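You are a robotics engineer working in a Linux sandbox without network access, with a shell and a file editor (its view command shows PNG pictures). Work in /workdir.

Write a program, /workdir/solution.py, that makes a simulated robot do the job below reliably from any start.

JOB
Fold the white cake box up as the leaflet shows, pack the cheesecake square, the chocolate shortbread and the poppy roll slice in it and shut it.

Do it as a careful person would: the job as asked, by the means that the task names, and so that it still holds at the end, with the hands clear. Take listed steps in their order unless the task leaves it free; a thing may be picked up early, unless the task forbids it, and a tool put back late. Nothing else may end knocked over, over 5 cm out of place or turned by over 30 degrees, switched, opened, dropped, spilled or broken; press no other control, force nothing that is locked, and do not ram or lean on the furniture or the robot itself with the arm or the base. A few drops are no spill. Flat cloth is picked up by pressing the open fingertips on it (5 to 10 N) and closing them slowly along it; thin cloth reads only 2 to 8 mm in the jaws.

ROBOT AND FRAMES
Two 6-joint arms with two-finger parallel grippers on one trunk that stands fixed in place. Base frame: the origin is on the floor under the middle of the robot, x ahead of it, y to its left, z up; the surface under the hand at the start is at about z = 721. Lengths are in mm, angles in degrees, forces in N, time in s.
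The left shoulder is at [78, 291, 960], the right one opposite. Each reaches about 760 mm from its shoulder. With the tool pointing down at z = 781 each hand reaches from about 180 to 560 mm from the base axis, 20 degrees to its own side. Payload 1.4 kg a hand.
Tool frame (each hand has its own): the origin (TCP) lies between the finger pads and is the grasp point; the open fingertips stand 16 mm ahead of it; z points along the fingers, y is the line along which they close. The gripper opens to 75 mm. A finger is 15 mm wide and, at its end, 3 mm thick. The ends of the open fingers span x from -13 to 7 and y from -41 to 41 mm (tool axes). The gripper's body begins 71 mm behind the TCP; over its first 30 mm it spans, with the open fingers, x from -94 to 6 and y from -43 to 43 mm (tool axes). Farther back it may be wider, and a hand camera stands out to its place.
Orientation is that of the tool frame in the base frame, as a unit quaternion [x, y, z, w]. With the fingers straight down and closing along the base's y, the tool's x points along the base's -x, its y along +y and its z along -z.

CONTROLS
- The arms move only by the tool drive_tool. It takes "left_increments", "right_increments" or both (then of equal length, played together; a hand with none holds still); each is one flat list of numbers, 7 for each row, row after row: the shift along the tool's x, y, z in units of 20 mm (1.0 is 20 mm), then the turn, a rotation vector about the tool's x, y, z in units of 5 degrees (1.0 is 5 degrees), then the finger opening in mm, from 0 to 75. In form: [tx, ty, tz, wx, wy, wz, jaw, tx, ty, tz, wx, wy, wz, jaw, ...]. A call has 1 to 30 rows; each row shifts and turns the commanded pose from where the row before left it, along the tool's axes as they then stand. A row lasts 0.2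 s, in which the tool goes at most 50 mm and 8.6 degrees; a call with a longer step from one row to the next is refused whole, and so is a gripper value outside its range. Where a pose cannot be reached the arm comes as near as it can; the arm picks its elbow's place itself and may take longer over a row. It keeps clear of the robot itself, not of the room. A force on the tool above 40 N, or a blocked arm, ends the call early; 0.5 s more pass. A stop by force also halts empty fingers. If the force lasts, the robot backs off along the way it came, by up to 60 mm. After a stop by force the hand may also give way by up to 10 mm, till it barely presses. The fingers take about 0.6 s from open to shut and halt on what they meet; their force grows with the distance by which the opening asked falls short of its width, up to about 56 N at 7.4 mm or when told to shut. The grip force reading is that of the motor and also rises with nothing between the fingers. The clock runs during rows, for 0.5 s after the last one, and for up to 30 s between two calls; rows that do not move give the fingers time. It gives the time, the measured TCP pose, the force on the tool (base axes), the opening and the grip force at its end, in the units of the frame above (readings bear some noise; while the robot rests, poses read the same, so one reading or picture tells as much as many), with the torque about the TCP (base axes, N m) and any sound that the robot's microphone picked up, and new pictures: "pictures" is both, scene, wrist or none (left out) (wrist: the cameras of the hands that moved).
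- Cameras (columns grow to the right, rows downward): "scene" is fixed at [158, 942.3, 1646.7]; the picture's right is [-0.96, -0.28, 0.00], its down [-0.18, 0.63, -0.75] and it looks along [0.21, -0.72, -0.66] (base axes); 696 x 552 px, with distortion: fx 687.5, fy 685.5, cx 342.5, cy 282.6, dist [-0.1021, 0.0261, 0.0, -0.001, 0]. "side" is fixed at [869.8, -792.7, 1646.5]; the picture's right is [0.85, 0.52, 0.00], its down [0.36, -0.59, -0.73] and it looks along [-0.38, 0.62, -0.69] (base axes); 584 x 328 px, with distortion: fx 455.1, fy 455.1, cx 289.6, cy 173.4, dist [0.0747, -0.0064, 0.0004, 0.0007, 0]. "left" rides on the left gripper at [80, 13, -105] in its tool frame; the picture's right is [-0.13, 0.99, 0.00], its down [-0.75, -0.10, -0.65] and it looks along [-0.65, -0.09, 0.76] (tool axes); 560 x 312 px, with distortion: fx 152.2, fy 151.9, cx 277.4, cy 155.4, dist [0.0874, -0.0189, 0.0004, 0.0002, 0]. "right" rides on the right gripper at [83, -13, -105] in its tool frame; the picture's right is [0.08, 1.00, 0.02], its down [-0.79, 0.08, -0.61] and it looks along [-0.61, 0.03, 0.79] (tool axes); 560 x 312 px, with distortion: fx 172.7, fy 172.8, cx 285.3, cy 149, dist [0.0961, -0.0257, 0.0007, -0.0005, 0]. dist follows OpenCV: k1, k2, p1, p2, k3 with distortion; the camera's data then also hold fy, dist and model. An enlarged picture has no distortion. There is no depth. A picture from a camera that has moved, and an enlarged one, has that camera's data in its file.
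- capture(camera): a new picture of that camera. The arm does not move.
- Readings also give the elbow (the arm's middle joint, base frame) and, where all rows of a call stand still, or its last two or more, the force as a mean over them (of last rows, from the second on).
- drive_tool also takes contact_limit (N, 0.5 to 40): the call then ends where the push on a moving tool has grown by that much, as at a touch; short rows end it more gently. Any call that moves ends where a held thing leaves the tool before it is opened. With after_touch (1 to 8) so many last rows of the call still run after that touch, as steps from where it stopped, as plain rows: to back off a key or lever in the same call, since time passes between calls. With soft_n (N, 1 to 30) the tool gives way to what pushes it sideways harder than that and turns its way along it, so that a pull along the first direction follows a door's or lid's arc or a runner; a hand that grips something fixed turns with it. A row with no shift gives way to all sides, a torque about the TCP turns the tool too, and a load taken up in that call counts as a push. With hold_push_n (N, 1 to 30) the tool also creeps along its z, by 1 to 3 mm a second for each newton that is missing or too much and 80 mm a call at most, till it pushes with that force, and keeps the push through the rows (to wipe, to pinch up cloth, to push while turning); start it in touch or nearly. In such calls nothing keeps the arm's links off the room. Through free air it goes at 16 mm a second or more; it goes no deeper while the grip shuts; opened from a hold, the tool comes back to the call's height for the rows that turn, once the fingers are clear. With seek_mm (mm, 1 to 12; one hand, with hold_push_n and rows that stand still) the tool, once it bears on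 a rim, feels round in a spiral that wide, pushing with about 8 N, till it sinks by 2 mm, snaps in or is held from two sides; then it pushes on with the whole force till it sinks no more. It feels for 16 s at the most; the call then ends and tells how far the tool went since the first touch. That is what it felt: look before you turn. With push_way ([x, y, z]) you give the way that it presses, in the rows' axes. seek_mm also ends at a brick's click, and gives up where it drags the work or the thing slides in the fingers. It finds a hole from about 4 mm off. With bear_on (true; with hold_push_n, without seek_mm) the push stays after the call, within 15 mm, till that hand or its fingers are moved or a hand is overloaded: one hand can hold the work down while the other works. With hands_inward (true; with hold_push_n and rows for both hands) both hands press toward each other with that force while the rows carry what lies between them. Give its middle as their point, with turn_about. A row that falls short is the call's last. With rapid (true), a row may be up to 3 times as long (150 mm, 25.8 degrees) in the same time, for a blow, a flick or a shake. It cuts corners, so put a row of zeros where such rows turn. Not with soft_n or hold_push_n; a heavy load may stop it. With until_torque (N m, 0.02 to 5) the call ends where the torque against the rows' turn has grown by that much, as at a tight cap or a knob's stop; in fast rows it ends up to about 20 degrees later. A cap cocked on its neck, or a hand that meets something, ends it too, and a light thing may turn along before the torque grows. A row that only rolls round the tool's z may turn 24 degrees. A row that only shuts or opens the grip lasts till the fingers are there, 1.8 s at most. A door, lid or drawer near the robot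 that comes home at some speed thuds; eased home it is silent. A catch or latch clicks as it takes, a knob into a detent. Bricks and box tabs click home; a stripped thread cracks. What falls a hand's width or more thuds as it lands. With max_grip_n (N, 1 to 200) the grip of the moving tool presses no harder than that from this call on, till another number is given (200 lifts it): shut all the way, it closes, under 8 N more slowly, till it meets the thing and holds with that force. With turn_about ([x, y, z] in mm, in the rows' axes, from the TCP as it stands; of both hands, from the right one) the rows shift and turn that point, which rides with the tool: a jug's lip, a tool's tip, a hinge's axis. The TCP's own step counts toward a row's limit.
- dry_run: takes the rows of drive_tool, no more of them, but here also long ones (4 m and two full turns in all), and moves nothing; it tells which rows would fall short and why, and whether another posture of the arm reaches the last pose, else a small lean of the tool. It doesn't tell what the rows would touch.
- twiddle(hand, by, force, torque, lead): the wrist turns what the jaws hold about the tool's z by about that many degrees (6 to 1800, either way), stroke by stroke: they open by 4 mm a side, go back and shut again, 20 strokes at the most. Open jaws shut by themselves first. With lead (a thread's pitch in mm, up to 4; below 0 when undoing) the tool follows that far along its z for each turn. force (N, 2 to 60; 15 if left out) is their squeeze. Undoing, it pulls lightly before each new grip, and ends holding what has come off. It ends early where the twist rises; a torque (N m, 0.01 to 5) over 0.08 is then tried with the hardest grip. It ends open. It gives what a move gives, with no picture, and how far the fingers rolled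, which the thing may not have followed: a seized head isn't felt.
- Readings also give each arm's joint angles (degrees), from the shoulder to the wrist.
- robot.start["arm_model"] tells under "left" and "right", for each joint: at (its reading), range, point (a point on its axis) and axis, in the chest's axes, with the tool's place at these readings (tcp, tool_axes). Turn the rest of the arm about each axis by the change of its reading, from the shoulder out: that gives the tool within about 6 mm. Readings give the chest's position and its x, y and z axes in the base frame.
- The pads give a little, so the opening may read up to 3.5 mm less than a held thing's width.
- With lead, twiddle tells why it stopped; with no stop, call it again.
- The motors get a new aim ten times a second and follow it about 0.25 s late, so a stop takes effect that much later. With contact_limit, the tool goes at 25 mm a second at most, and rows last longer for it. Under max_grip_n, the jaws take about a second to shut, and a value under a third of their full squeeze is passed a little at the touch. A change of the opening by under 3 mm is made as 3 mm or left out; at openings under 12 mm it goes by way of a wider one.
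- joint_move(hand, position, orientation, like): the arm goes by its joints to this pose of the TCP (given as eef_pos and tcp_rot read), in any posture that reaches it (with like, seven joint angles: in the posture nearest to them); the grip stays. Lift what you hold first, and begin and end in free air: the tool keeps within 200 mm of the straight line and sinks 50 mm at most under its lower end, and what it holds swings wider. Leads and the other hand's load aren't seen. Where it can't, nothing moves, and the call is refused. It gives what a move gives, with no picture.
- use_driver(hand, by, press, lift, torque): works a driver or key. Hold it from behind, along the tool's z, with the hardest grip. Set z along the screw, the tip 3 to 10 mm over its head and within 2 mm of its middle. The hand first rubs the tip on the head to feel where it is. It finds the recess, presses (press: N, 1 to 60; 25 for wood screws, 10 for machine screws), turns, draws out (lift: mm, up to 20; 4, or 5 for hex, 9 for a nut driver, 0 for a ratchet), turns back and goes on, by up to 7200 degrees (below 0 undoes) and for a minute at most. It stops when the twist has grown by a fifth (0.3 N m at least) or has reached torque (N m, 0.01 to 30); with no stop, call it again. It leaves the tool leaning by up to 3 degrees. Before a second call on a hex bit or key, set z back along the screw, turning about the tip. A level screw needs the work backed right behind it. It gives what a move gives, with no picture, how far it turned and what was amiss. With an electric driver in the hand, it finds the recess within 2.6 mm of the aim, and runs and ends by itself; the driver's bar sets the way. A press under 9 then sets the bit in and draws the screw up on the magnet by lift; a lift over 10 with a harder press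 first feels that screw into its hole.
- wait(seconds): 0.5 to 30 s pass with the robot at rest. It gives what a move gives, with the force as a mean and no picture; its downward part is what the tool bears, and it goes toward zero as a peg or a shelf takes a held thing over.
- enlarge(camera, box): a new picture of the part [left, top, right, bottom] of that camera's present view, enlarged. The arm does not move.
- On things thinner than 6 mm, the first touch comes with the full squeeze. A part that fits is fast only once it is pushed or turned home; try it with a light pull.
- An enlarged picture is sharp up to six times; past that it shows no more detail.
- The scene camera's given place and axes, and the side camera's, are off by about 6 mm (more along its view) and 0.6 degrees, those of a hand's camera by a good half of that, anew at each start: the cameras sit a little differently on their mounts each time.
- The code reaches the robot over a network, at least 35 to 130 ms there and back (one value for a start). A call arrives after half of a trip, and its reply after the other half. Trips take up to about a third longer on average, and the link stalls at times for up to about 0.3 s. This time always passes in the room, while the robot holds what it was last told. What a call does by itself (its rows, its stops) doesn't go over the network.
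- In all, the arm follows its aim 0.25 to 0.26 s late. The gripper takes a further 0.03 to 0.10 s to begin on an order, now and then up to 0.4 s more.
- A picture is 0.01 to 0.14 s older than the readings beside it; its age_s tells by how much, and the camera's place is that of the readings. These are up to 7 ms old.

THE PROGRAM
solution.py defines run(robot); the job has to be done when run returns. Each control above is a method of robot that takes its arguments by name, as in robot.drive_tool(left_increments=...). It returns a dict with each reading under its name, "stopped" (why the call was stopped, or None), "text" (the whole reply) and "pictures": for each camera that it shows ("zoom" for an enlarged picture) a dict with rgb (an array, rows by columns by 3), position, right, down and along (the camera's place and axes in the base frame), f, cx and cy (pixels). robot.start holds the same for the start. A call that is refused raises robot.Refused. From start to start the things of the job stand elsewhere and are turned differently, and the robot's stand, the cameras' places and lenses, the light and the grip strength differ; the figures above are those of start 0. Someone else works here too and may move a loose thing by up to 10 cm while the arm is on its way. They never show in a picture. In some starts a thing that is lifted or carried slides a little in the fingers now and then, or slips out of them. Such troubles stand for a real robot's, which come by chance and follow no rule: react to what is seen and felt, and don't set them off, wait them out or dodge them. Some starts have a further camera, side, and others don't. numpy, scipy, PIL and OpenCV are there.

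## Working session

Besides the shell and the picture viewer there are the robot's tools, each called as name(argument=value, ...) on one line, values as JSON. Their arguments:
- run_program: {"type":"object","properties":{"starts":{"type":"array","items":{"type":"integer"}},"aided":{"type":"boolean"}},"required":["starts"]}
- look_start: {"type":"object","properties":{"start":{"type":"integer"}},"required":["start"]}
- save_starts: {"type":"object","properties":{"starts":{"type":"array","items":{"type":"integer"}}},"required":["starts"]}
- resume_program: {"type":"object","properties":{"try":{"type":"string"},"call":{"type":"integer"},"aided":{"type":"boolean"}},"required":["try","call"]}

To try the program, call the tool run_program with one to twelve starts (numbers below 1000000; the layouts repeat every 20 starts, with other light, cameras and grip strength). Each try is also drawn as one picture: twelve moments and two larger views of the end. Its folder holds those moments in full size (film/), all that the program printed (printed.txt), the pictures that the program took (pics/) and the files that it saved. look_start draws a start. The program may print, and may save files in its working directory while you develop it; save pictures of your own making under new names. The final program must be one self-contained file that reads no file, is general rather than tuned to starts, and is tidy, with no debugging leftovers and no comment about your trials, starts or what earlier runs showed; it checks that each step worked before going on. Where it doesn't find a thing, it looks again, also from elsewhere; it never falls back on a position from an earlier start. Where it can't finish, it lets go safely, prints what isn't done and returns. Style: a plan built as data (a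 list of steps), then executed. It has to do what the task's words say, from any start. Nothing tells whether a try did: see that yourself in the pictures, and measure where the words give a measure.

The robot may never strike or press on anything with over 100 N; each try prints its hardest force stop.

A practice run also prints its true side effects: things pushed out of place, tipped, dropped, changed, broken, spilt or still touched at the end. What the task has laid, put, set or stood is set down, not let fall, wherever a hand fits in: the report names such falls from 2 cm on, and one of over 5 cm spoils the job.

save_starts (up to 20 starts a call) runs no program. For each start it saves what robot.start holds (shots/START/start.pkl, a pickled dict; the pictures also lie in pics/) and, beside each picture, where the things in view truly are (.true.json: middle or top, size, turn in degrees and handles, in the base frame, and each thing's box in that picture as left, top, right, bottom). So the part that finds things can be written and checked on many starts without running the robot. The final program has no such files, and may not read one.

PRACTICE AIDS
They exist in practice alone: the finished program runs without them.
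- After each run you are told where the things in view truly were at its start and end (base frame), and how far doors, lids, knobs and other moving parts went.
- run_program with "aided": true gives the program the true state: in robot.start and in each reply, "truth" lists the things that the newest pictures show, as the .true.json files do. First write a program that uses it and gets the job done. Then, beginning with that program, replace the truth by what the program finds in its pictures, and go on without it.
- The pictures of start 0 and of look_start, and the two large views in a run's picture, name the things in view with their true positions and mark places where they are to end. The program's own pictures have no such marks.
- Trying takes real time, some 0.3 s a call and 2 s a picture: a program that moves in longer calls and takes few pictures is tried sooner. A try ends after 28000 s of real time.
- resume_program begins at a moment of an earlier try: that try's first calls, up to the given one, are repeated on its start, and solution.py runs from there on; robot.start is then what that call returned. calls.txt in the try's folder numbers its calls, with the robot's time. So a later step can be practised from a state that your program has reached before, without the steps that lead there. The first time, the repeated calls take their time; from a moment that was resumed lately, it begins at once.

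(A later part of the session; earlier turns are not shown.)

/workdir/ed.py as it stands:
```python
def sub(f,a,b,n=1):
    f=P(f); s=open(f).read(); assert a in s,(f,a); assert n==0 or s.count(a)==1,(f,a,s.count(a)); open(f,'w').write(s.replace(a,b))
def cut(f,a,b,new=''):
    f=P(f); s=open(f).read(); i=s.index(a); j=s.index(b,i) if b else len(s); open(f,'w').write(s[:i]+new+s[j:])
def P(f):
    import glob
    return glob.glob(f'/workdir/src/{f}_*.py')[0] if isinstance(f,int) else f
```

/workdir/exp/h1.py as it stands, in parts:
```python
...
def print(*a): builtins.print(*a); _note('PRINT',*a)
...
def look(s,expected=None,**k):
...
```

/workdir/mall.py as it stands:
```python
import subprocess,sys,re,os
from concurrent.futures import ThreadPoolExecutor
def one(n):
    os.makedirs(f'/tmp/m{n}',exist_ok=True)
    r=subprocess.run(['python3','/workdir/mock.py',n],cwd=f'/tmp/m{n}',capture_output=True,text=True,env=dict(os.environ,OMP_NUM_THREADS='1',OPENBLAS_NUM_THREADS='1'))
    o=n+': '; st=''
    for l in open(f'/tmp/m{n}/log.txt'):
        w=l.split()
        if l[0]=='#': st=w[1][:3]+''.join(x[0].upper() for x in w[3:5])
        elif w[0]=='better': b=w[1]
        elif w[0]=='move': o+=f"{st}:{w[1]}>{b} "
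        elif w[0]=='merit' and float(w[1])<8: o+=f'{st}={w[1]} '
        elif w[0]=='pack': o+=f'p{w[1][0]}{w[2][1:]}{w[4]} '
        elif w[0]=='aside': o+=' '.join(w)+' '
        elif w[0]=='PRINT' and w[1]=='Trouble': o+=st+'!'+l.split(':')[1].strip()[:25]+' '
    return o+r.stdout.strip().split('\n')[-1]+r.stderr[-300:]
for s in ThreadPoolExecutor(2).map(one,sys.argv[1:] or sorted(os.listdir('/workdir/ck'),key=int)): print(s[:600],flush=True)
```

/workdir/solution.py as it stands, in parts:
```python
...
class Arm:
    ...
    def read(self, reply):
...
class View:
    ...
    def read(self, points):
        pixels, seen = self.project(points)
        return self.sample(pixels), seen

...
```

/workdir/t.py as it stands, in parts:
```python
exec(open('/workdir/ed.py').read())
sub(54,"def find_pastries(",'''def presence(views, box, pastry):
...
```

```bash
cd /workdir && sed -n 1420,1830p solution.py
```

```text
    def path_to(self, place):
        """A path along the table on which the box pushes nothing, or None."""
        here, shape = self.box.T, self.plan_view()

        def touching(T):
            return (self.rig.room.from_things(apply(T, shape)) < 2).sum()

        for bow in (0, 20, 40):
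            path = [pose(-bow * np.sin(np.pi * s) * X) @ blend(here, place, s) for s in np.linspace(0, 1, 8)[1:]]
            if max(map(touching, path)) <= touching(here):
                return path

    def better(self, rate, least):
        """A move of the box to a place where rate(place, least) finds more room, or None."""
        move = None
        for enough in AMPLE + vec(3, 0, -1, -1, -2, -2, -3, -3):
            if move and least > enough or not move and least > enough + 1.5:
                break
            for place in self.places():
                worth, way = rate(place, least)
                path = way and self.path_to(place)
                mover = path and self.mover(path)
                if mover:
                    move, least = mover, worth
                    if worth > max(enough, AMPLE):
                        break
        return move

    def arrange(self, rate, moves=3):
        """Move the box till there is ample room for some work; gives what is chosen for it."""
        for moves_left in range(moves, -1, -1):
            merit, choice = rate(self.box.T, SCANT)
            move = merit < AMPLE and moves_left and self.better(rate, merit + 1.5 * bool(choice))
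            if not move:
                break
            move()
            self.eyes.look()
        if not choice:
            raise Crowded("there is no room for it")
        return choice

    def approach(self, chosen, origin):
        """Bring the hands to their first poses and look; gives the options for where the box then is."""
        rig, before = self.rig, self.box.T
        rig.chosen = [(option.hand, option.detail) for option in chosen]
        if len(chosen) == 1:
            rig.park(rig.other(chosen[0].hand))
        for hand, poses, jaw, *_ in chosen[1::-1]:
            rig.travel(hand, before @ inv(origin) @ poses[0], jaw)
        self.eyes.look()
        if (apart(before, self.box.T) > vec(15, 5)).any():
            raise Failure("the box has moved")
        return [option._replace(poses=self.box.T @ inv(origin) @ np.array(option.poses)) for option in chosen]

    def prepare(self, *lists, shapes=()):
        """Get box and hands ready for an option of each list, with room for the box to take some shapes."""
        origin, swept = self.box.T, np.vstack([np.zeros((0, 3)), *(shape.cloud() for shape in shapes)])
        chosen = self.arrange(partial(self.choose, [list(options) for options in lists], swept, origin))
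        return self.approach(chosen, origin)

    def standing(self, box, but=()):
        """The points of the card that are off the table."""
        cloud = box.cloud([name for name in NAMES if name not in but])
        return np.r_[cloud[cloud[:, 2] > self.rig.room.table + 12], np.zeros((1, 3))]

    def clear(self, options, margin, but=()):
        """The options that bring the hand in clear of the panels that stand up; the clearer the better."""
        standing = cKDTree(self.standing(self.box, but))
        for option in options:
            p, r = hand_balls(np.array(option.poses[:3]), option.jaw)
            spare = (standing.query(p, distance_upper_bound=70)[0] - r).min() - margin
            if spare > 0:
                yield option._replace(ceiling=min(option.ceiling, AMPLE - 1 + spare / 2.5))

    def holds(self, spots, jaw=50, height=75, but=()):
        """Ways to press the open fingertips on one of some flat spots of the box."""
        return self.clear((Option(hand, [raised(T, height), T], jaw, (spot, azimuth, pitch))
                           for spot, hand, pitch, azimuth in product(spots, HANDS, (-15, 0, -30, -45, 15), range(0, 360, 20))
                           for T in [self.box.T @ placed([*spot, CARD / 2], downward(azimuth, pitch),
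                                                         (HEEL * np.sign(pitch), 0, 16))]), 8, but)

    def hold(self, option, force=12.):
        hand, (_, T, *_), *_ = option
        self.rig.move(hand, raised(T, 12), raised(T, 4), raised(T, -2))
        self.rig.move(hand, T, push=wrench(T, (TIP, -force * Z)))

    def let_go(self, option):
        T = self.rig.arms[option.hand].goal
        self.rig.move(option.hand, T)
        self.rig.move(option.hand, raised(T, 8), raised(T, 75))

    def edge_frame(self, name, along, way, pitch):
        """A frame (x outward, z up) on a crease that lies on the table, and a tool's turn across it.

        Along is the place on the panel's straight edge, from -1 to 1."""
        panel = PANELS[name]
        out = np.cross(Z, panel.axis)
        a, b = (p for p in panel.outline if (p - panel.hinge) @ out > width_of(name) - .1)
        spot = (a + b) / 2 + along * (b - a) / 2 - width_of(name) * out
        return self.box.T @ pose(spot, rot(Z, heading(out))), downward(90 * way, pitch)

    def handles(self, names, leans, lift, places=(0, .55, -.55)):
        """Ways to take a standing wall from above, lift the box by it and lean it as given."""
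        options = []
        for name, pitch, along, hand, way in product(names, (0, -15, 15, -30, -42), places, HANDS, (1, -1)):
            H, R = self.edge_frame(name, along, way, pitch)
            out = WALL * cosd(min(90, self.box.folds[name] + leans[0])) / 2
            frames = [H @ pose(np.zeros(3), rot(Y, lean)) for lean in leans]
            held = [F @ placed([0, 0, 18], R) for F in frames]
            coming = [frames[0] @ placed([out, 0, z], R) for z in (73, 18)]
            options.append(Option(hand, [*coming, *held, raised(held[0], lift)], 44, (name, pitch, along, way)))
        return self.clear(options, 0)

    def seize(self, option):
        hand, (_, first, T, *_), jaw, *_ = option
        self.rig.move(hand, first, step=14)
        self.rig.play({hand: [Way(blend(first, T, s), jaw * (1 - s)) for s in (.3, .6, 1, 1, 1)]})

    def release(self, option):
        hand, (above, first, *_), jaw, *_ = option
        T = self.rig.arms[hand].goal
        self.rig.move(hand, T)
        self.rig.play({hand: [Way(blend(T, first, s), jaw * s) for s in (.3, .6, 1, 1)]})
        self.rig.move(hand, above)

    def mover(self, path):
        """A way to get the box along a path: by a wall if one stands, else under the fingertips."""
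        walls = [name for name in ("front wall", "near side", "far side") if self.box.folds[name] > 80]
        if walls:
            options = self.handles(walls, [0], 3)
        else:
            options = self.holds([(0, y) for y in (-50, 0, -115, 50, -200)], 75)
        shifts = [T @ inv(self.box.T) for T in path[::-3]]
        found = self.ranked([o._replace(poses=[*o.poses, *(shift @ T for shift in shifts for T in o.poses)])
                             for o in options], np.eye(4), SCANT)
        return found and partial(self.carry if walls else self.slide, found[0][1], path)

    def slide(self, planned, path):
        option, = self.approach([planned], self.box.T)
        track = [T @ inv(self.box.T) @ option.poses[1] for T in path]
        self.hold(option, 7)
        self.rig.move(option.hand, *track, step=10, swing=2,
                      push=wrench(track[-1], (TIP, 2.5 * unit((track[-1] - track[-2])[:3, 3]) - 7 * Z)))
        self.eyes.believe(self.box.moved(path[-1]))
        self.let_go(option)

    def carry(self, planned, path):
        option, = self.approach([planned], self.box.T)
        track = [T @ inv(self.box.T) @ option.poses for T in path]
        self.seize(option)
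        self.rig.move(option.hand, *(poses[3] for poses in (option.poses, *track)), track[-1][2], step=10, swing=2)
        self.eyes.believe(self.box.moved(path[-1]))
        self.release(option._replace(poses=track[-1]))


# ---------------------------------------------------------------- folding

PRESS = 22.                                         # newtons that pin the card down
CREASE_TIME = 5.                                    # seconds for a held fold to take its set
CURLED = dict.fromkeys(family("front wall"), 68)    # the front wall, rolled but not caught
UPRIGHT = {"back wall": 90, "lid": 12}              # the open lid, pushed up by a finger
SHUT = {"back wall": 89, "lid": 91, "flap": 88}
LENGTHWISE = list(product((180, 0), (0, -15, 15, -30, 30)))     # azimuths and pitches with the jaws along the box


def rest_after(angle):
    """The angle to which a crease springs back."""
    return max(0., .64 * (angle - 13))


def shut_to(angle):
    """The box in its own frame, with the back wall upright and the lid at an angle."""
    return FLAT.folded({"back wall": 90, "lid": angle})


def lengthwise(ways, jaw):
    """Options for the lists of ways that a function gives for an azimuth and a pitch."""
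    for detail in LENGTHWISE:
        poses = [way.pose for part in ways(*detail) for way in part]
        yield from (Option(hand, poses, jaw, detail) for hand in HANDS)


class Folder(Handler):
    """The moves that fold the box. Each gives the folds that it expects to have made."""

    def across(self, name, stances, jaw, pitches, makeshifts=()):
        """Bring a hand over a crease that lies on the table, with its jaws across it.

        Gives the hand, the crease's frame, the tool's turn in it, and the outer fingertip by the opening."""
        options = [Option(hand, [H @ placed(p, rot(-Y, tilt) @ R) for p, tilt in stances], jaw, (along, way, pitch),
                          PLENTY if pitch in pitches else SCANT + 2.5)
                   for pitch, along, way in product((*pitches, *makeshifts), (0, .3, -.3, .55, -.55, .75, -.75), (1, -1))
                   for H, R in [self.edge_frame(name, along, way, pitch)] for hand in HANDS]
        (hand, _, _, (along, way, pitch), _), = self.prepare(self.clear(options, 0, family(name) + ["lid"]))
        return hand, *self.edge_frame(name, along, way, pitch), lambda jaw: vec(HEEL * np.sign(pitch), way * jaw / 2, 16)

    def prise(self, name):
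        """Lift a lying panel: one fingertip pins the card down, the other pad rolls the edge up."""
        rig, length = self.rig, width_of(name)
        roll = 24 if self.box.folds[name] < 4 else 40
        hand, H, R, finger = self.across(name, (((length - 28, 0, 68), -5), ((length - 28, 0, 2), -5),
                                                ((length - 42, 0, 25), roll)), 75, (20, 15, 27), [10])
        arm, fold = rig.arms[hand], self.box.folds[name]
        reach, height = length * cosd(fold), length * sind(fold)

        def stance(point, tilt, at):
            return H @ placed(point, rot(-Y, tilt) @ R, at)

        outer, inner, inward = finger(75), finger(-75), -H[:3, 0]
        rig.move(hand, stance([reach + 9, 0, 12], -5, outer))
        rig.move(hand, stance([reach + 9, 0, -2], -5, outer), step=5)
        goal = reach - 3
        for _ in range(4):
            T = stance([goal, 0, -2], -5, outer)
            rig.move(hand, T, step=3, push=wrench(T, (outer, inward - Z)))
            short = apply(inv(H) @ arm.pose, outer)[0] - (reach - 2)
            if short < 0:
                break
            goal -= short + 2
        T = stance(apply(inv(H) @ arm.pose, outer) * [1, 1, 0] - 2 * Z, -1.2, outer)
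        rig.move(hand, T, swing=2, push=wrench(T, (outer, -3 * Z)))
        rig.move(hand, raised(T, -1.5), push=wrench(T, (outer, -PRESS / 3 * Z), (inner, -PRESS * 2 / 3 * Z)))
        rig.jaws(hand, 68.5)
        pin = apply(inv(H) @ arm.pose, finger(-arm.width)) * [1, 1, 0] - 2 * Z
        behind, ways, top = arm.width - reach, [], fold
        for angle in np.arange(fold + 4, 100, 4):
            edge = vec(behind + length * cosd(angle), length * sind(angle))
            width = np.sqrt(edge @ edge - height ** 2)
            tilt = heading(edge) - heading((width, height))
            if tilt <= roll:
                T, top = stance(pin, tilt - 1.2, finger(-width)), angle
                squeeze = min(3.3 + .8 * len(ways), 6)
                ways.append(Way(T, min(68.5, width - squeeze), wrench(T, (finger(-width), -PRESS * Z))))
        rig.play({hand: ways})
        rig.wait(2)
        caught = arm.grip > 2
        T = stance(pin * [1, 1, 0], 5, finger(-75))
        rig.play({hand: ways[::-2] + rig.line(hand, T, jaw=75, after=ways[0])})
        rig.move(hand, raised(T, 8), raised(T, 65))
        return {name: rest_after(top) if caught else fold}

    def stand(self, name, angle):
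        """Gather a half-raised panel into the jaws and crease it well past upright."""
        rig, heel = self.rig, vec(HEEL, 0, 16)
        wide = min(75, WALL * cosd(self.box.folds[name]) + 30)
        hand, H, R, _ = self.across(name, (((.36 * wide, 0, 77), 0), ((.36 * wide, 0, 6), 0), ((0, 0, 26), angle - 90)),
                                    wide, (20, 14, 27, 9))

        def astride(width, height):
            return H @ placed([.36 * width, 0, height], R, heel)

        rig.move(hand, astride(wide, 15), astride(wide, 4))
        rig.play({hand: [Way(astride(w, 4), w) for w in (*np.linspace(wide, 0, 12), 0, 0)]})
        T = H @ about(np.zeros(3), rot(-Y, angle - 90)) @ inv(H) @ astride(
            0, max(3, apply(inv(H) @ rig.arms[hand].pose, heel)[2]))
        rig.move(hand, T, swing=4, push=wrench(T, (TIP, -3 * Z)))
        rig.wait(2)
        rig.move(hand, astride(0, 5))
        rig.play({hand: [Way(astride(w, 6), w) for w in (15, 30, 45)]})
        rig.move(hand, astride(45, 75))
        return {name: rest_after(angle - 4)}

    def overfold(self, name, force, angle):
        """Pin the card with one finger and press a standing panel far over with the other; it springs back upright."""
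        rig, length = self.rig, width_of(name)
        pin = -min(71 - length * cosd(self.box.folds[name]), length + 7) * X
        reach = -pin[0] - 20
        hand, H, R, finger = self.across(name, ((pin + [45, 0, 77], 0), (pin + [38, 0, 2], 0), (pin + [17, 0, 13], 39)),
                                         75, (0, 12, -12, 24, -24))

        def on(bend):
            return reach * vec(cosd(bend), 0, sind(bend))

        def spanning(tip, pinning, bending=0.):
            width = min(np.linalg.norm(tip - pin), 75)
            T = H @ placed(pin - Z, rot(-Y, heading((tip - pin)[::2])) @ R, finger(-width))
            return Way(T, width, wrench(T, (finger(-width), -pinning * Z), (finger(width), -bending * Z)))

        level = pin + [75, 0, 4]
        over = [spanning(level, 12), spanning(pin + [67, 0, 27], 12), spanning(on(112), 12, 1),
                spanning(on(128), 12, 3), spanning(on(143), 9, 7)]
        T = H @ placed(on(angle), rot(-Y, 33) @ R, finger(14))
        rig.move(hand, *(H @ placed(pin + offset, R) for offset in ([45, 0, 30], [38, 0, 12])), step=12)
        rig.follow(hand, spanning(level, 0), spanning(level, 6), over[0], *over, step=6)
        rig.follow(hand, Way(T, 14, wrench(T, (finger(14), -force * Z))), step=2)
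        rig.wait(CREASE_TIME)
        last = spanning(pin + [74, 0, 12], 0)
        rig.follow(hand, *over[:0:-1], last, step=6)
        rig.move(hand, raised(last.pose, 8), raised(last.pose, 72))
        return {**dict.fromkeys(family(name), -9), name: rest_after(angle - 1)}

    def pinches(self, name, grasps, legs, flip):
        """Ways to hold a panel by its faces while the box goes through some legs of shapes.

        A grasp is a point of the panel and the direction in which the fingers point there.
        With a lead, the closing jaws gather the panel into a later shape of the first leg."""
        frames = [shape.frame(name) for leg in legs for shape in leg]
        for lead, (point, direction), hand in product((0, 2, 4), grasps, HANDS):
            z = vec(cosd(direction), sind(direction), 0)
            arc = [F @ placed([*point, 0], np.c_[np.cross(flip * Z, z), flip * Z, z]) for F in frames[lead:]]
            first = placed(legs[0][0].at(name, *point), arc[0][:3, :3], (0, -flip * min(12, 4 * lead), 16))
            yield Option(hand, [backed(first, 55), first, *arc], 56, (len(legs[0]) - lead, direction, flip, lead))

    def ear(self, name):
        """Pinch an ear and bend it far in, while the other hand holds the box down."""
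        rig, (g, end) = self.rig, np.sign(PANELS[name].hinge[:2])
        keen, legs, point = g * end, self.box.legs({name: 160}, {name: 96}), (121 * g, 131 * end)
        work, hold = self.prepare(
            (option for flip, leans in ((keen, (0, 15, -12)), (-keen, (15, 6, 25)))
             for option in self.pinches(name, [(point, 90 + 90 * g + keen * lean) for lean in leans], legs, flip)),
            [*self.holds(product((0, -45 * g), (-60, -115, -180) if end > 0 else (50, -220, -290))),
             *self.handles(["front wall"] * int(end < 0), [0], 0)])
        hand, (_, first, *arc), _, (farthest, *_), _ = work
        take, leave = (self.seize, self.release) if "front wall" in hold.detail else (self.hold, self.let_go)
        take(hold)
        rig.move(hand, first, step=12)
        rig.follow(hand, *[Way(arc[0], 0)] * 3)
        rig.move(hand, *arc[1:farthest], swing=7)
        rig.wait(CREASE_TIME)
        rig.move(hand, *arc[farthest:], swing=7)
        rig.jaws(hand, 36)
        rig.move(hand, backed(arc[-1], 55))
        leave(hold)
        return {name: 90}

    def front(self):
        """Raise the front wall, roll the inner wall over the ears and squeeze its tabs home."""
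        rig = self.rig

        def bent(*angles):
            return FLAT.folded(dict(zip(family("front wall"), angles)))

        def ways(azimuth, pitch):
            def way(point, tilt, width, up=0.):
                at = (HEEL * np.sign(pitch), cosd(azimuth) * width / 2, 16 - up)
                return Way(self.box.T @ placed(point, rot(-X, tilt) @ downward(azimuth, pitch), at), width)

            def rolled(top, inner, height, clear):
                shape = bent(90, top, inner)
                point = shape.at("inner wall", 0, 183, -1)
                span = shape.at("front wall", 0, 89.6 + height, -1 - clear) - point
                return way(point, np.clip(-heading(span[1:]), 0, 38), np.linalg.norm(span))

            under = [way([0, 210, z], 40, 0) for z in (60, 12, 2)]
            up = [way(bent(*a).at("inner wall", 0, 194, -4), 40, 0, 15) for a in ((5, 2, 2), (15, 7, 7), (30, 10, 10))]
            up += [way(bent(*a).at("inner wall", 0, 182, -3), 40, width) for a, width in (((56, 8, 8), 30), ((80, 7, 7), 56))]
            return under, up, [rolled(*knot) for knot in ((40, 13, 44, 4), (75, 13, 34, 4), (92, 28, 24, 3), (92, 55, 20, 2))]

        work, hold = self.prepare(lengthwise(ways, 30),
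                                  self.handles(("near side", "far side"), (3, -2), 35, (0, .45, -.45, .8, -.8)))
        hand, (under, up, roll) = work.hand, ways(*work.detail)
        _, _, leaning, upright, lifted = hold.poses
        down = wrench(leaning, (TIP, -15 * Z))
        self.seize(hold)
        rig.follow(hand, *under, step=20)
        rig.move(hold.hand, lifted, step=10)
        rig.follow(hand, up[0])
        rig.follow(hold.hand, Way(leaning, 0))
        rig.move(hold.hand, leaning, push=down)
        rig.follow(hand, *up[1:])
        rig.move(hold.hand, upright, push=down)
        rig.follow(hand, *roll, step=5, swing=3)
        try:
            self.latch(hand, downward(*work.detail), HEEL * np.sign(work.detail[1]))
        finally:
            if "click" in rig.heard:
                self.eyes.believe(self.box.folded(LATCHED))
        self.release(hold)
        return CURLED

    def latch(self, hand, R, corner):
        """Squeeze the tabs along the base, slide them into their slots and press on the wall till they click."""
        rig, arm = self.rig, self.rig.arms[hand]

        def at(y, height):
            return self.box.T @ placed([0, y, height], R, (corner, 0, 16))

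        def astride(height, width, jaw=None):
            return Way(at(90.5 - width / 2, height), width if jaw is None else jaw)

        def press(T, force):
            rig.move(hand, T, push=wrench(T, (TIP, -force * Z)))
            rig.move(hand, T)

        rig.heard = ""
        for height, rise in ((12, 6), (8, 12), (5, 18)):
            rig.follow(hand, astride(height, 22))
            rig.follow(hand, astride(height + rise / 2, 12), *[astride(height + rise, 7, 0)] * 3)
            doubled = arm.width < 8.5
            if doubled:
                rig.jaws(hand, 0, max_grip_n=9)
                press(astride(5, 7).pose, 15)
            ridge = apply(inv(self.box.T) @ arm.pose, TIP)[1] - 1.5
            rig.play({hand: [astride(8, 22)] * 3}, max_grip_n=200)
            if doubled and "click" not in rig.heard:
                rig.follow(hand, astride(WALL + 14, 22), *[Way(at(ridge, WALL + z), 0) for z in (14, 14, 5)], step=14)
                rig.settle(hand, 1)
                rig.move(hand, at(ridge, WALL - 2))
                press(at(ridge, WALL), PRESS)
                rig.follow(hand, Way(at(ridge, WALL + 14), 0), *[astride(WALL + 14, 22)] * 2)
            if "click" in rig.heard:
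                break
        rig.move(hand, astride(75, 22).pose)

    def leaning(self, azimuth, pitch, point, tilt, force=(0, 0, 0)):
        """The shut fingertips at a point of the box, with the hand leaning toward the box's back."""
        T = self.box.T @ placed(point, rot(X, tilt) @ downward(azimuth, pitch), (HEEL * np.sign(pitch), 0, 16))
        return Way(T, 0, wrench(T, (TIP, self.box.T[:3, :3] @ force)))

    def under_lid(self, reach, *detail):
```

```bash
cd /workdir && sed -n 1830,2213p solution.py
```

```text
    def under_lid(self, reach, *detail):
        """Ways that take the fingertips under the lid, and ways that push it upright."""
        return ([self.leaning(*detail, [0, -reach - y, z], 45) for y, z in ((62, 85), (42, 11), (0, 7))],
                [self.leaning(*detail, FLAT.folded({"back wall": a, "lid": 12}).at("lid", 0, -reach, -4),
                              np.clip(95 - a, 20, 45)) for a in range(10, 91, 10)])

    def tippers(self, lean):
        return self.handles(["front wall"], (0, lean), 42)

    def hoist(self, hand, hold, under, up):
        """Tip the box so that a finger gets under the lid, and push lid and back wall upright."""
        rig, (_, _, level, tipped, _) = self.rig, hold.poses
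        self.seize(hold)
        rig.follow(hand, under[1], step=20)
        rig.move(hold.hand, tipped, swing=3)
        rig.follow(hand, under[2], up[0], step=15)
        rig.move(hold.hand, level, swing=3, push=wrench(level, (TIP, -6 * Z)))
        rig.follow(hand, *up[1:], step=20)
        rig.wait(CREASE_TIME)
        self.eyes.look(UPRIGHT)
        if self.box.folds["back wall"] < 70:
            raise Failure("the lid has not come up")

    def raise_back(self):
        """Crease the back wall by standing it up with the lid; then lay the lid back to work on it."""
        rig = self.rig

        def ways(*detail):
            down = [self.leaning(*detail, FLAT.folded({"back wall": a}).at("lid", 0, -333, -4), np.clip(95 - a, 20, 45))
                    for a in (85, 70, 55, 40, 25)]
            onto = [self.leaning(*detail, [0, y, z], 20) for y, z in ((-375, 125), (-350, 200), (-240, 170), (-240, 2))]
            return *self.under_lid(333, *detail), down + onto

        work, hold = self.prepare(lengthwise(ways, 0), self.tippers(12), shapes=self.box.legs(UPRIGHT)[0])
        (under, up, down), (_, _, level, _, lifted) = ways(*work.detail), hold.poses
        self.hoist(work.hand, hold, under, up)
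        rig.follow(work.hand, *down, step=20)
        rig.move(hold.hand, lifted, step=10)
        rig.wait(CREASE_TIME)
        rig.move(hold.hand, level, step=10)
        self.let_go(work)
        self.release(hold)
        return {"back wall": 0, "lid": 0}

    def shut(self):
        """One hand brings the lid over; the other bends the flap in behind the front wall."""
        rig = self.rig

        def pushing(*detail):
            over = [self.leaning(*detail, shut_to(lid).at("lid", 0, -141.6 - s, -1), tilt,
                                 90 / s * vec(0, cosd(lid), -sind(lid)))
                    for lid, s, tilt in ((22, 130, 22), (34, 110, 27), (46, 90, 33), (56, 78, 39), (68, 70, 44))]
            brace = [self.leaning(*detail, [0, y, z], 44) for y, z in ((-35, 98), (-108, 70), (-105, 40), (-92, 40), (-140, 92))]
            return *self.under_lid(293, *detail), over, brace

        def blocking(*detail):
            return [[self.leaning(*detail, [0, y, z], -52) for y, z in ((145, 70), (110, 22), (94, 22))]]

        def tucking(azimuth, pitch):
            def astride(lid, ahead, below, lift=0, force=0):
                back = shut_to(lid).at("lid", 0, -282, -1)
                span = shut_to(lid).at("lid", 0, -313.6) + [0, ahead, -below] - back
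                width = np.linalg.norm(span)
                T = self.box.T @ placed(back + lift * Z, rot(X, heading(span[1:])) @ downward(azimuth, pitch),
                                        (HEEL * np.sign(pitch), cosd(azimuth) * width / 2, 16))
                return Way(T, width, wrench(T, (TIP, -force * self.box.T[:3, 1])))

            return ([astride(*knot) for knot in ((66, 42, 22, 50), (66, 42, 22), (69, 25, 22))],
                    [astride(*knot) for knot in ((69, -3, 22, 0, 1.5), (78, -4, 21, 0, 1.5), (82, 2, 5), (84, -10, 0), (90, -10, 0))])

        lying = self.box.folds["back wall"] + self.box.folds["lid"] < 18
        work, *holds, block, tuck = self.prepare(lengthwise(pushing, 0), *[self.tippers(19)] * int(lying),
                                                 lengthwise(blocking, 0), lengthwise(tucking, 60),
                                                 shapes=self.box.legs(UPRIGHT)[0])
        for hold in holds:
            self.hoist(work.hand, hold, *self.under_lid(293, *work.detail))
            self.release(hold)
            self.eyes.look()
        rear, (under, up, over, (*brace, away)) = work.hand, pushing(*work.detail)
        fore, (against,), (straddle, inward) = block.hand, blocking(*block.detail), tucking(*tuck.detail)
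        rig.follow(fore, *against, step=15)
        if not lying:
            rig.follow(rear, *under, *up, step=20)
        rig.follow(rear, *over)
        rig.move(fore, against[1].pose, against[0].pose, raised(against[0].pose, 90), straddle[0].pose)
        self.eyes.believe(self.box.folded({"lid": 67}))
        rig.follow(fore, *straddle)
        rig.follow(rear, *brace)
        for way in inward:
            rig.follow(fore, way, step=5)
        self.eyes.believe(self.box.folded(SHUT))
        rig.wait(2 * CREASE_TIME)
        self.let_go(tuck)
        rig.move(rear, away.pose)
        return SHUT

    def is_shut(self):
        """Whether the lid's front edge is down at the rim, where the bent flap can only hang inside."""
        _, ahead, height = apply(inv(self.box.T), self.box.at("flap", 0, -313.6))
        return ahead > 60 and height < WALL + 9 and self.box.folds["flap"] > 50


# ---------------------------------------------------------------- packing

SOFT_GRIP = 4.                                      # newtons that leave no dent
SQUASH = 9.                                         # and the most that the jaws may close on a pastry
BITE = vec(-2, 0, 8)                                # the tool's point in the middle of a pastry
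LENS = vec(82, 0, -105)                             # about where a hand's camera sits
CARRY = 88.                                         # the lift that clears the walls
BENCH = vec(330, -130, 0), vec(330, 260, 2000)      # the line along which the box is worked on
ASIDE = 200.                                        # how far from it a pastry is out of the way
SPOTS = (35, -35), (-35, -35), (0, 31), (35, 33), (-35, 33), (0, -35), (35, 0), (-35, 0)


def spacing(spots, taken):
    """How far some spots of the base lie from each other and from those that are taken, up to enough."""
    return min([58, *(np.abs(np.subtract(a, b)).max() for i, a in enumerate(spots) for b in (*spots[:i], *taken))])


def off_bench(points):
    return np.linalg.norm(points - np.clip(points, *BENCH), axis=-1)


def astride_pastry(foot, azimuth, pitch):
    """The tool round a pastry, with the fingertips just clear of what it lies on."""
    T = placed(foot, downward(azimuth, -pitch), BITE)
    return raised(T, foot[2] + 3 - apply(T, [[6, 0, 16], [-6, 0, 16]])[:, 2].min())


class Packer(Handler):
    """Sets the pastries into the box."""

    def __init__(self, rig, eyes):
        super().__init__(rig, eyes)
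        self.fallen = set()                         # pastries that were picked up and not set down

    def spot_of(self, name):
        return apply(inv(self.box.T), self.eyes.pastries[name].foot)[:2]

    def vacancies(self, inside):
        """The best spots for the other pastries while some lie in the box, and their spacing."""
        taken = [self.spot_of(name) for name in inside]
        return max(((spacing(spots, taken), spots) for spots in combinations(SPOTS, len(PASTRIES) - len(inside))), key=by_merit)

    def inside(self):
        return [name for name in self.eyes.pastries if np.abs(self.spot_of(name)).max() < 60]

    def packed(self, name):
        """Whether a pastry was set in the box and, with those that go in before it, leaves room for the rest."""
        earlier = list(PASTRIES)[:list(PASTRIES).index(name) + 1]
        return (name in set(self.inside()) - self.fallen and not upended(self.eyes.pastries[name])
                and self.vacancies(set(earlier) & set(self.inside()))[0] > 52)

    def picks(self, name):
        """The ways to pick a pastry up, ranked."""
        eyes, pastry = self.eyes, self.eyes.pastries[name]
        lift, jaw = (CARRY, min(75, pastry.width + 15)) if eyes.aboard(name) else (45, 75)
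        foot, pitches, step = pastry.foot, (*range(0, 40, 4), *range(40, 56, 2)), 360 // pastry.corners
        if upended(pastry):
            foot, pitches, step = prism(pastry).mean(0) - 9 * Z, (*range(-40, 0, 4), *pitches), 180
        eyes.furnish(but=name)
        picks = self.ranked([Option(hand, [raised(T, lift), T], jaw, (pitch, azimuth))
                             for pitch in pitches for azimuth in range(90, 450, step)
                             for T in [astride_pastry(foot, pastry.yaw + azimuth, pitch)] for hand in HANDS], np.eye(4), 0)
        eyes.furnish()
        return [(min(merit, self.elbow_room(apply(pick.poses[1], [[0, -jaw / 2, 8], [0, jaw / 2, 8]]), name) - 8), pick, balls)
                for merit, pick, balls in picks]

    def elbow_room(self, fingers, name):
        """How far the fingers that take a pastry stay from the others in the box."""
        others = [self.eyes.pastries[other] for other in self.inside() if other != name]
        return min((np.abs((fingers - other.foot) @ rot(Z, other.yaw)).max(1).min() - other.width / 2 for other in others),
                   default=np.inf)

    def beside(self, picks, T):
        """Merit and option of each pick while the box stands at T, where it may be in the way or block the view."""
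        box = self.box.moved(T)
        walls = cKDTree(self.standing(box))
        for merit, pick, (p, r) in picks:
            hidden, = box.hides(apply(pick.poses[0], LENS), apply(pick.poses[1], [BITE]) - 8 * Z)
            room = (walls.query(p, distance_upper_bound=80)[0] - r).min()
            yield min(merit + 8, room + 3, 5 if hidden else 15) - pick.detail[0] / 50, pick

    def top_side(self, pastry):
        """The way that a pastry's top faces; one that has tipped off a rim has its underside toward it."""
        axis, card = attitude(pastry)[:, 2], self.standing(self.box)
        away = pastry.foot - card[cKDTree(card).query(pastry.foot)[1]]
        return -axis if upended(pastry) and axis[:2] @ away[:2] < 0 else axis

    def pair(self, top, picks, puts, origin, T, least):
        """The best merit with the box at T, and a way to pick up and one to put down that leave a pastry's top up."""
        def rated(merit, A, B):
            upright = top @ A[:3, :3] @ B[2, :3]
            slant = np.degrees(np.arccos(min(1, abs(upright))))
            merit -= max(slant / 12, slant / 2 - 18) + max(0, -3 * A[:3, 1] @ B[:3, 1])
            return merit if upright > 0 else min(merit, SCANT + merit / 20)

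        puts = self.ranked(puts, T @ inv(origin), SCANT)
        return max([(least, None)] + [
            (rated(min(merit, worth + 8), pick.poses[0], put.poses[0]), [pick, put])
            for merit, pick in self.beside(picks, T) if merit > least
            for worth, put, _ in puts if put.hand == pick.hand], key=by_merit)

    def pack(self, name):
        """Set a pastry down on a free spot of the base, with the box moved to suit."""
        eyes, pastry = self.eyes, self.eyes.locate(name)
        origin, others = self.box.T, set(self.inside()) - {name}
        spot = self.vacancies(others)[1][0]
        closing = max((90, 0), key=lambda angle: min(
            min(110 - np.abs(finger).max(), spacing([finger], [self.spot_of(other) for other in others]))
            for finger in spot + 36 * np.outer((1, -1), (cosd(angle), sind(angle)))))
        puts = self.clear((Option(hand, [raised(T, CARRY), raised(T, 25), T], pastry.width + 11, (pitch, azimuth))
                           for pitch in range(-32 * upended(pastry), 41, 4)
                           for azimuth in heading(origin[:3, 0]) + closing + vec(90, -90)
                           for T in [astride_pastry(self.box.at("base", *spot, CARD / 2), azimuth, pitch)]
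                           for hand in HANDS), 2)
        try:
            pick, put = self.arrange(partial(self.pair, self.top_side(pastry), self.picks(name), list(puts), origin),
                                     0 if eyes.aboard(name) else 3)
        except Crowded:
            self.fallen.discard(name)
            raise
        self.approach([pick], self.box.T)
        self.transfer(name, pick, self.box.T @ inv(origin) @ put.poses[-1], self.box.at("base", *spot, CARD / 2),
                      lambda: self.box.T)

    def on_card(self):
        """The pastries that lie on a panel other than the base, if only in part."""
        return [name for name, pastry in self.eyes.pastries.items()
                if self.rig.clutter.query(pastry.foot)[0] < pastry.width / 2 - 4 and name not in self.inside()]

    def put_aside(self):
        """Take the pastry that is most in the way of the folding to a free spot farther off."""
        eyes, room = self.eyes, self.rig.room
        loose = self.on_card() or [name for name, pastry in eyes.pastries.items()
                                   if not eyes.aboard(name) and off_bench(pastry.foot) < ASIDE]
        if not loose:
            return
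        name = min(loose, key=lambda name: off_bench(eyes.pastries[name].foot))
        foot, spots = eyes.locate(name).foot, GROUND[::5, ::5].reshape(-1, 3) + (room.table + 1) * Z
        spots = spots[(off_bench(spots) > ASIDE + 15) & (room.depth[cells(spots)] > 60) & (spots[:, 0] > 240)
                      & (room.from_things(spots) > 55) & (self.rig.clutter.query(spots)[0] > 60)]
        options = []
        for spot, (merit, pick) in product(sorted(spots, key=lambda spot: np.linalg.norm(spot - foot))[:80],
                                           sorted(self.beside(self.picks(name), self.box.T), key=by_merit)[:-13:-1]):
            shoulder = self.rig.arms[pick.hand].foot
            down = pose(spot, rot(Z, heading(spot - shoulder) - heading(foot - shoulder))) @ pose(-foot) @ pick.poses[1]
            way = [raised(blend(pick.poses[1], down, s), CARRY) for s in np.linspace(0, 1, 5)]
            options += [pick._replace(poses=[*pick.poses, *way, down], detail=tuple(spot))] * int(merit > SCANT)
        for _, option, _ in self.ranked(options, np.eye(4), 0)[:1]:
            self.approach([option], self.box.T)
            self.transfer(name, option, option.poses[-1], vec(*option.detail), lambda: np.eye(4))

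    def transfer(self, name, pick, down, foot, place):
        """Take a pastry gently from where the hand now sees it, and let go of it at a pose.

        That pose moves with what the pastry is set on, whose own pose place() gives."""
        rig, eyes, hand, arm = self.rig, self.eyes, pick.hand, self.rig.arms[pick.hand]
        planned, seen = pick.poses[1], eyes.inspect(hand, name)
        centre = apply(planned, BITE)
        askew = wrap(seen.yaw - heading(planned[:3, 1]), 90) if sided(seen) else 0
        if np.linalg.norm((seen.foot - centre)[:2]) > 14 or abs(askew) > 14:
            raise Failure(f"the {name} has moved")
        T = pose((seen.foot - centre) * [1, 1, 0]) @ about(centre, rot(Z, askew)) @ planned
        lifted = max((raised(blend(T, down, s), CARRY) for s in np.arange(0, .4, .06)), key=lambda U: min(arm.spare([U]), 5))
        way_up, before = [raised(T, 15), raised(T, 42), lifted], place()

        def holding():
            return abs(arm.width - seen.width) < 15

        def bring(*poses, **pace):
            if not holding():
                raise Failure(f"the {name} is not in the fingers")
            rig.play({hand: rig.line(hand, *poses, **pace)}, slips=0)

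        for goal in (raised(T, 28), T):
            rig.move(hand, goal, step=10)
            rig.settle(hand)
        rig.play({hand: [Way(T, 0)] * 8}, slips=0, max_grip_n=SOFT_GRIP)
        arm.jaw = max(0, np.clip(seen.width - SQUASH, arm.width - SQUASH + 2, arm.width - 2))
        self.fallen.add(name)
        try:
            bring(*way_up, raised(down, CARRY), step=18, swing=4)
            eyes.watch_box()
            if (apart(before, place()) > vec(20, 6)).any():
                raise Failure("the box has moved")
            down, foot = place() @ inv(before) @ down, apply(place() @ inv(before), foot)
            bring(raised(down, CARRY), step=8)
            rig.settle(hand, 2.5)
            bring(raised(down, 12), down, step=8)
        except Failure:
            if holding():
                bring(raised(arm.goal, lifted[2, 3] - arm.goal[2, 3]), *way_up[::-1], T, step=14, swing=4)
            raise
        self.fallen.discard(name)
        eyes.pastries[name] = seen._replace(foot=foot, yaw=heading(down[:3, 1]), tilt=0.)
        eyes.furnish()
        rig.jaws(hand, seen.width + 11, max_grip_n=200)
        rig.move(hand, raised(down, 25), raised(down, CARRY))
        eyes.locate(name)


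# ---------------------------------------------------------------- the plan

# A step acts till it is done; where there is no test, the act checks itself. It may make some folds.
Step = namedtuple("Step", "title act done folds tries", defaults=[None, None, 4])


def make_plan(rig, eyes):
    """The job as a list of stages, each a list of steps that build on each other."""
    folder, packer = Folder(rig, eyes), Packer(rig, eyes)

    def bent(name, least):
        return lambda: eyes.box.folds[name] >= least

    def stood(name, angle):
        return [Step(f"prise the {name} off the table", partial(folder.prise, name), bent(name, 24), {name: 30}, 9),
                Step(f"stand the {name} up", partial(folder.stand, name, angle), bent(name, 59), {name: 65})]

    def squared(name, force, angle):
        return [*stood(name, 127), Step(f"crease the {name} square", partial(folder.overfold, name, force, angle),
                                        bent(name, rest_after(angle) - 5), {name: 85}, 5)]

    def ears(end):
        return [Step(f"turn the {name} in", partial(folder.ear, name), bent(name, 83), {name: 80})
                for name in (f"far {end} ear", f"near {end} ear")]

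    cleared = Step("take the pastries off the card", packer.put_aside, lambda: not packer.on_card(), None, 6)
    return [[Step("find the blank", eyes.survey)],
            [cleared, *squared("far side", 14, 150)],
            squared("near side", 14, 150),
            [*ears("front"), Step("roll the front wall over the ears", folder.front, bent("inner wall", 80), CURLED)],
            ears("back"),
            [cleared, Step("raise the back wall and the lid", folder.raise_back, None, {"back wall": 40, "lid": 10}, 5)],
            [*squared("far wing", 22, 160), *squared("near wing", 22, 160), *stood("flap", 122),
             *(Step(f"pack the {name}", partial(packer.pack, name), partial(packer.packed, name), None, 10) for name in PASTRIES)],
            [Step("shut the lid", folder.shut, folder.is_shut, {"back wall": 25, "lid": 25, "flap": 70}, 6)]]


def recover(step, failure, rig, eyes):
    """After a mishap: make room if it was lacking, let go, and take stock, from elsewhere if need be."""
    if isinstance(failure, Crowded):
        with suppress(Failure):
            Packer(rig, eyes).put_aside()
    else:
        rig.shunned += rig.chosen
    rig.retreat()
    if eyes.palettes:
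        try:
            eyes.look(step.folds)
        except Failure:
            eyes.look(step.folds, elsewhere=True)


def carry_out(stage, rig, eyes):
    """Work at the first step that is not done till all are."""
    tried, passed, rig.shunned = [], [], []
    while step := next((s for s in stage if not (s.done() if s.done else s in passed)), None):
        if tried.count(step) == step.tries:
            raise Failure(f"{step.tries} tries to {step.title} have failed")
        tried.append(step)
        try:
            eyes.look(step.act())
            passed.append(step)
        except Failure as failure:
            print(f"Trouble on trying to {step.title}: {failure}")
            recover(step, failure, rig, eyes)


def run(robot):
    rig = Rig(robot)
    eyes = Eyes(rig)
    plan = make_plan(rig, eyes)
    try:
        while plan:
            carry_out(plan[0], rig, eyes)
            plan.pop(0)
        print("The box is folded, packed and shut.")
    except Failure as failure:
        left = [step.title for stage in plan for step in stage if not (eyes.box and step.done and step.done())]
        print(f"Stopped, since {failure}. Not done: " + "; ".join(dict.fromkeys(left)))
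    for hand in HANDS:
        with suppress(Failure):
            rig.park(hand)
```

```bash
cd /workdir && cat > /tmp/e1.py <<'E'
exec(open('/workdir/ed.py').read())
s=open('src/35_room.py').read(); open('src/35_room.py','w').write(s.rstrip('\n')+'\n\n\n')
sub(70,'''        except Failure as failure:
            print(f"Trouble on''','''        except MISHAPS as failure:
            print(f"Trouble on''')
sub(70,'''    except Failure as failure:
        left =''','''    except MISHAPS as failure:
        left =''')
sub(70,'''        except Failure:
            eyes.look(step.folds, elsewhere=True)''','''        except MISHAPS:
            eyes.look(step.folds, elsewhere=True)''')
sub(70,'''# A step acts till''','''MISHAPS = Failure, ValueError, LookupError          # the latter two: pictures in which nothing can be fitted

# A step acts till''')
E
python3 /tmp/e1.py; cat > /tmp/unused.py <<'E'
import ast,collections,re
s=open('/workdir/solution.py').read(); t=ast.parse(s)
words=collections.Counter(re.findall(r'\w+',s))
for n in ast.walk(t):
    if isinstance(n,(ast.FunctionDef,ast.ClassDef)) and words[n.name]<2 and n.name!='run': print('unused def',n.name)
    if isinstance(n,ast.FunctionDef):
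        st={x.id for x in ast.walk(n) if isinstance(x,ast.Name) and isinstance(x.ctx,ast.Store)}|{a.arg for a in n.args.args}
        ld={x.id for x in ast.walk(n) if isinstance(x,ast.Name) and isinstance(x.ctx,ast.Load)}
        u=st-ld-{'_','self'}
        if u: print(n.name,u)
for n in t.body:
    if isinstance(n,ast.Assign):
        for x in ast.walk(n.targets[0]):
            if isinstance(x,ast.Name) and words[x.id]<2: print('unused const',x.id)
    if isinstance(n,(ast.Import,ast.ImportFrom)):
        for a in n.names:
            if words[a.asname or a.name]<2: print('unused import',a.name)
E
./mkfinal; python3 /tmp/unused.py; cat exp/h1.py | cut -c1-170; cat lg | cut -c1-200
```

```text
2217 lines
import os,zlib,base64,builtins
_run,_co,_look,_survey,_note=run,carry_out,Eyes.look,Eyes.survey,note
DBG.update(stage=-1,cks={},G=np.eye(4),on=False)
def print(*a): builtins.print(*a); _note('PRINT',*a)
def note(*a):
    if a[0]=='share' and a[1]>45 or a[0]=='better' and not MOCK or a[0]=='found' and DBG['stage']==0: return
    if a[0]=='STEP':
        rig,eyes=DBG['rig'],DBG['eyes']
        if a[1]==CFG.get('stop') or DBG['n']>CFG.get('calls',1e9): raise SystemExit
        DBG['on']=any(k in a[1] for k in CFG.get('trace',[]))
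        DBG['cks'][DBG['n']]=zlib.compress(pickle.dumps(dict(stage=DBG['stage'],n=DBG['n'],G=DBG['G'],arms={h:x.__dict__ for h,x in rig.arms.items()},
            table=rig.room.table,depth=np.float16(rig.room.depth),box=eyes.box and (eyes.box.T,eyes.box.folds),true=(TRUE['box'].T,TRUE['box'].folds),
            pastries={k:tuple(p) for k,p in eyes.pastries.items()},cams=(eyes.palettes,eyes.scene),heights=eyes.heights)))
        a=('#%d'%DBG['n'],*a[1:],'cpu%d'%time.process_time())
    _note(*a)
def truth_box(): return TRUE['box'].moved(DBG['G']@pose(TRUE['box'].T[:3,3]*[1,1,0],TRUE['box'].T[:3,:3]))
def survey(s):
    _survey(s); t=TRUE['box'].T; DBG['G']=s.box.T@inv(pose(t[:3,3]*[1,1,0],t[:3,:3])); note('cal',xyw(s.box),list(s.pastries))
def look(s,expected=None,**k):
    if MOCK: s.believe(s.box.folded({n:a for n,a in (expected or {}).items() if s.box.folds[n]!=LATCHED.get(n)})); return []
    before=s.box; views=_look(s,expected,**k); DBG['looks'].append(([v.id for v in views],before.T,before.folds,expected,DBG['n']))
    o=''
    if s.rig.reply.get('truth'):
        t=truth_box(); o=tstr()
        if CFG.get('true'): s.believe(t)
        else:
            e=(xyw(s.box)-xyw(t))[[0,1,3]]; o+='|'+(str(e) if (abs(e)>[2,2,1.5]).any() else '')+' '.join('%s%+d'%(AB[n],s.box.folds[n]-t.folds[n]) for n in AB if abs(s.bo
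    else: o=str(xyw(s.box)[[0,1,3]].round())+' '.join('%s=%d'%(AB[n],s.box.folds[n]) for n in AB if abs(s.box.folds[n]-before.folds[n])>2)
    if len(o)>1: note('  look#%d'%DBG['n'],o)
    return views
Eyes.survey,Eyes.look=survey,look
def carry_out(stage,rig,eyes):
    DBG.update(rig=rig,eyes=eyes); DBG['stage']+=1
    if CK and DBG['stage']<CK['stage']: return
    if CK and DBG['stage']==CK['stage']:
        for h,x in rig.arms.items(): x.__dict__.update(CK['arms'][h])
        if MOCK:
            for h,x in rig.arms.items(): rig.robot.r.T[h]=x.command
        DBG.update(n=CK['n'],G=CK['G']); rig.room=Room(CK['table'],np.float32(CK['depth'])); eyes.heights=CK['heights']; TRUE['box']=Box(*CK['true'])
        eyes.believe(Box(*CK['box'])); eyes.pastries={k:Pastry(*p) for k,p in CK['pastries'].items()}; eyes.palettes,eyes.scene=CK.get('cams',({0:0},None)); eyes.furnish(
    return _co(stage,rig,eyes)
def run(robot):
    global CK
    if MOCK and len(MOCK)>1: CK=MOCK[1]
    if MOCK: Eyes.watch_box=lambda s: []; Eyes.locate=lambda s,name: s.pastries[name]; Eyes.inspect=lambda s,hand,name: s.pastries[name]
    CK=CK and pickle.loads(zlib.decompress(base64.b64decode(CK) if isinstance(CK,str) else CK))
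    robot=Counted(robot)
    if CK: robot.start=dict(robot.start,pictures={})
    try: _run(robot)
    except SystemExit: pass
    finally: _note('END',DBG['n'],tstr(True),'t%d cpu%d'%(DBG['rig'].reply['time'],time.process_time())); dump(DBG['rig'],DBG['eyes'],cks=DBG['cks'],G=DBG['G'])
#!/usr/bin/env python3
"""lg run [from_call [to_call]] : compact log"""
import sys,glob,re
a=int(sys.argv[2]) if len(sys.argv)>2 else 0; b=int(sys.argv[3]) if len(sys.argv)>3 else 9999
for p in sorted(glob.glob(f'/workdir/runs/{sys.argv[1]}*')):
    o=p[14:]; n=0
    for l in open(p+'/log.txt'):
        m=re.search(r'#(\d+)',l); n=int(m[1]) if m else n
        if (l.startswith('    #') and len(sys.argv)<5 and 'stopped' not in l) or not a<=n<=b or l.startswith('merit 12'): continue
        l=re.sub(r"cpu\d+|the | off| table|chosen|'|\.0\b|,(?= )|look",'',l.rstrip()).replace('left','L').replace('right','R')[:200]
        o+=('\n' if l.startswith(('#','    #','END')) else ' ')+re.sub(' +',' ',l.strip())
    print(o if len(o)<5000 else o[:1500]+"\n...CUT...\n"+o[-3400:])
```

```bash
cd /workdir && ./mk 'calls=1500' && python3 mall.py 0 | cut -c1-200
```

```text
0: pl48,36 pl24,12 pr16,16 calls 356 sim 755 cpu 11
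```

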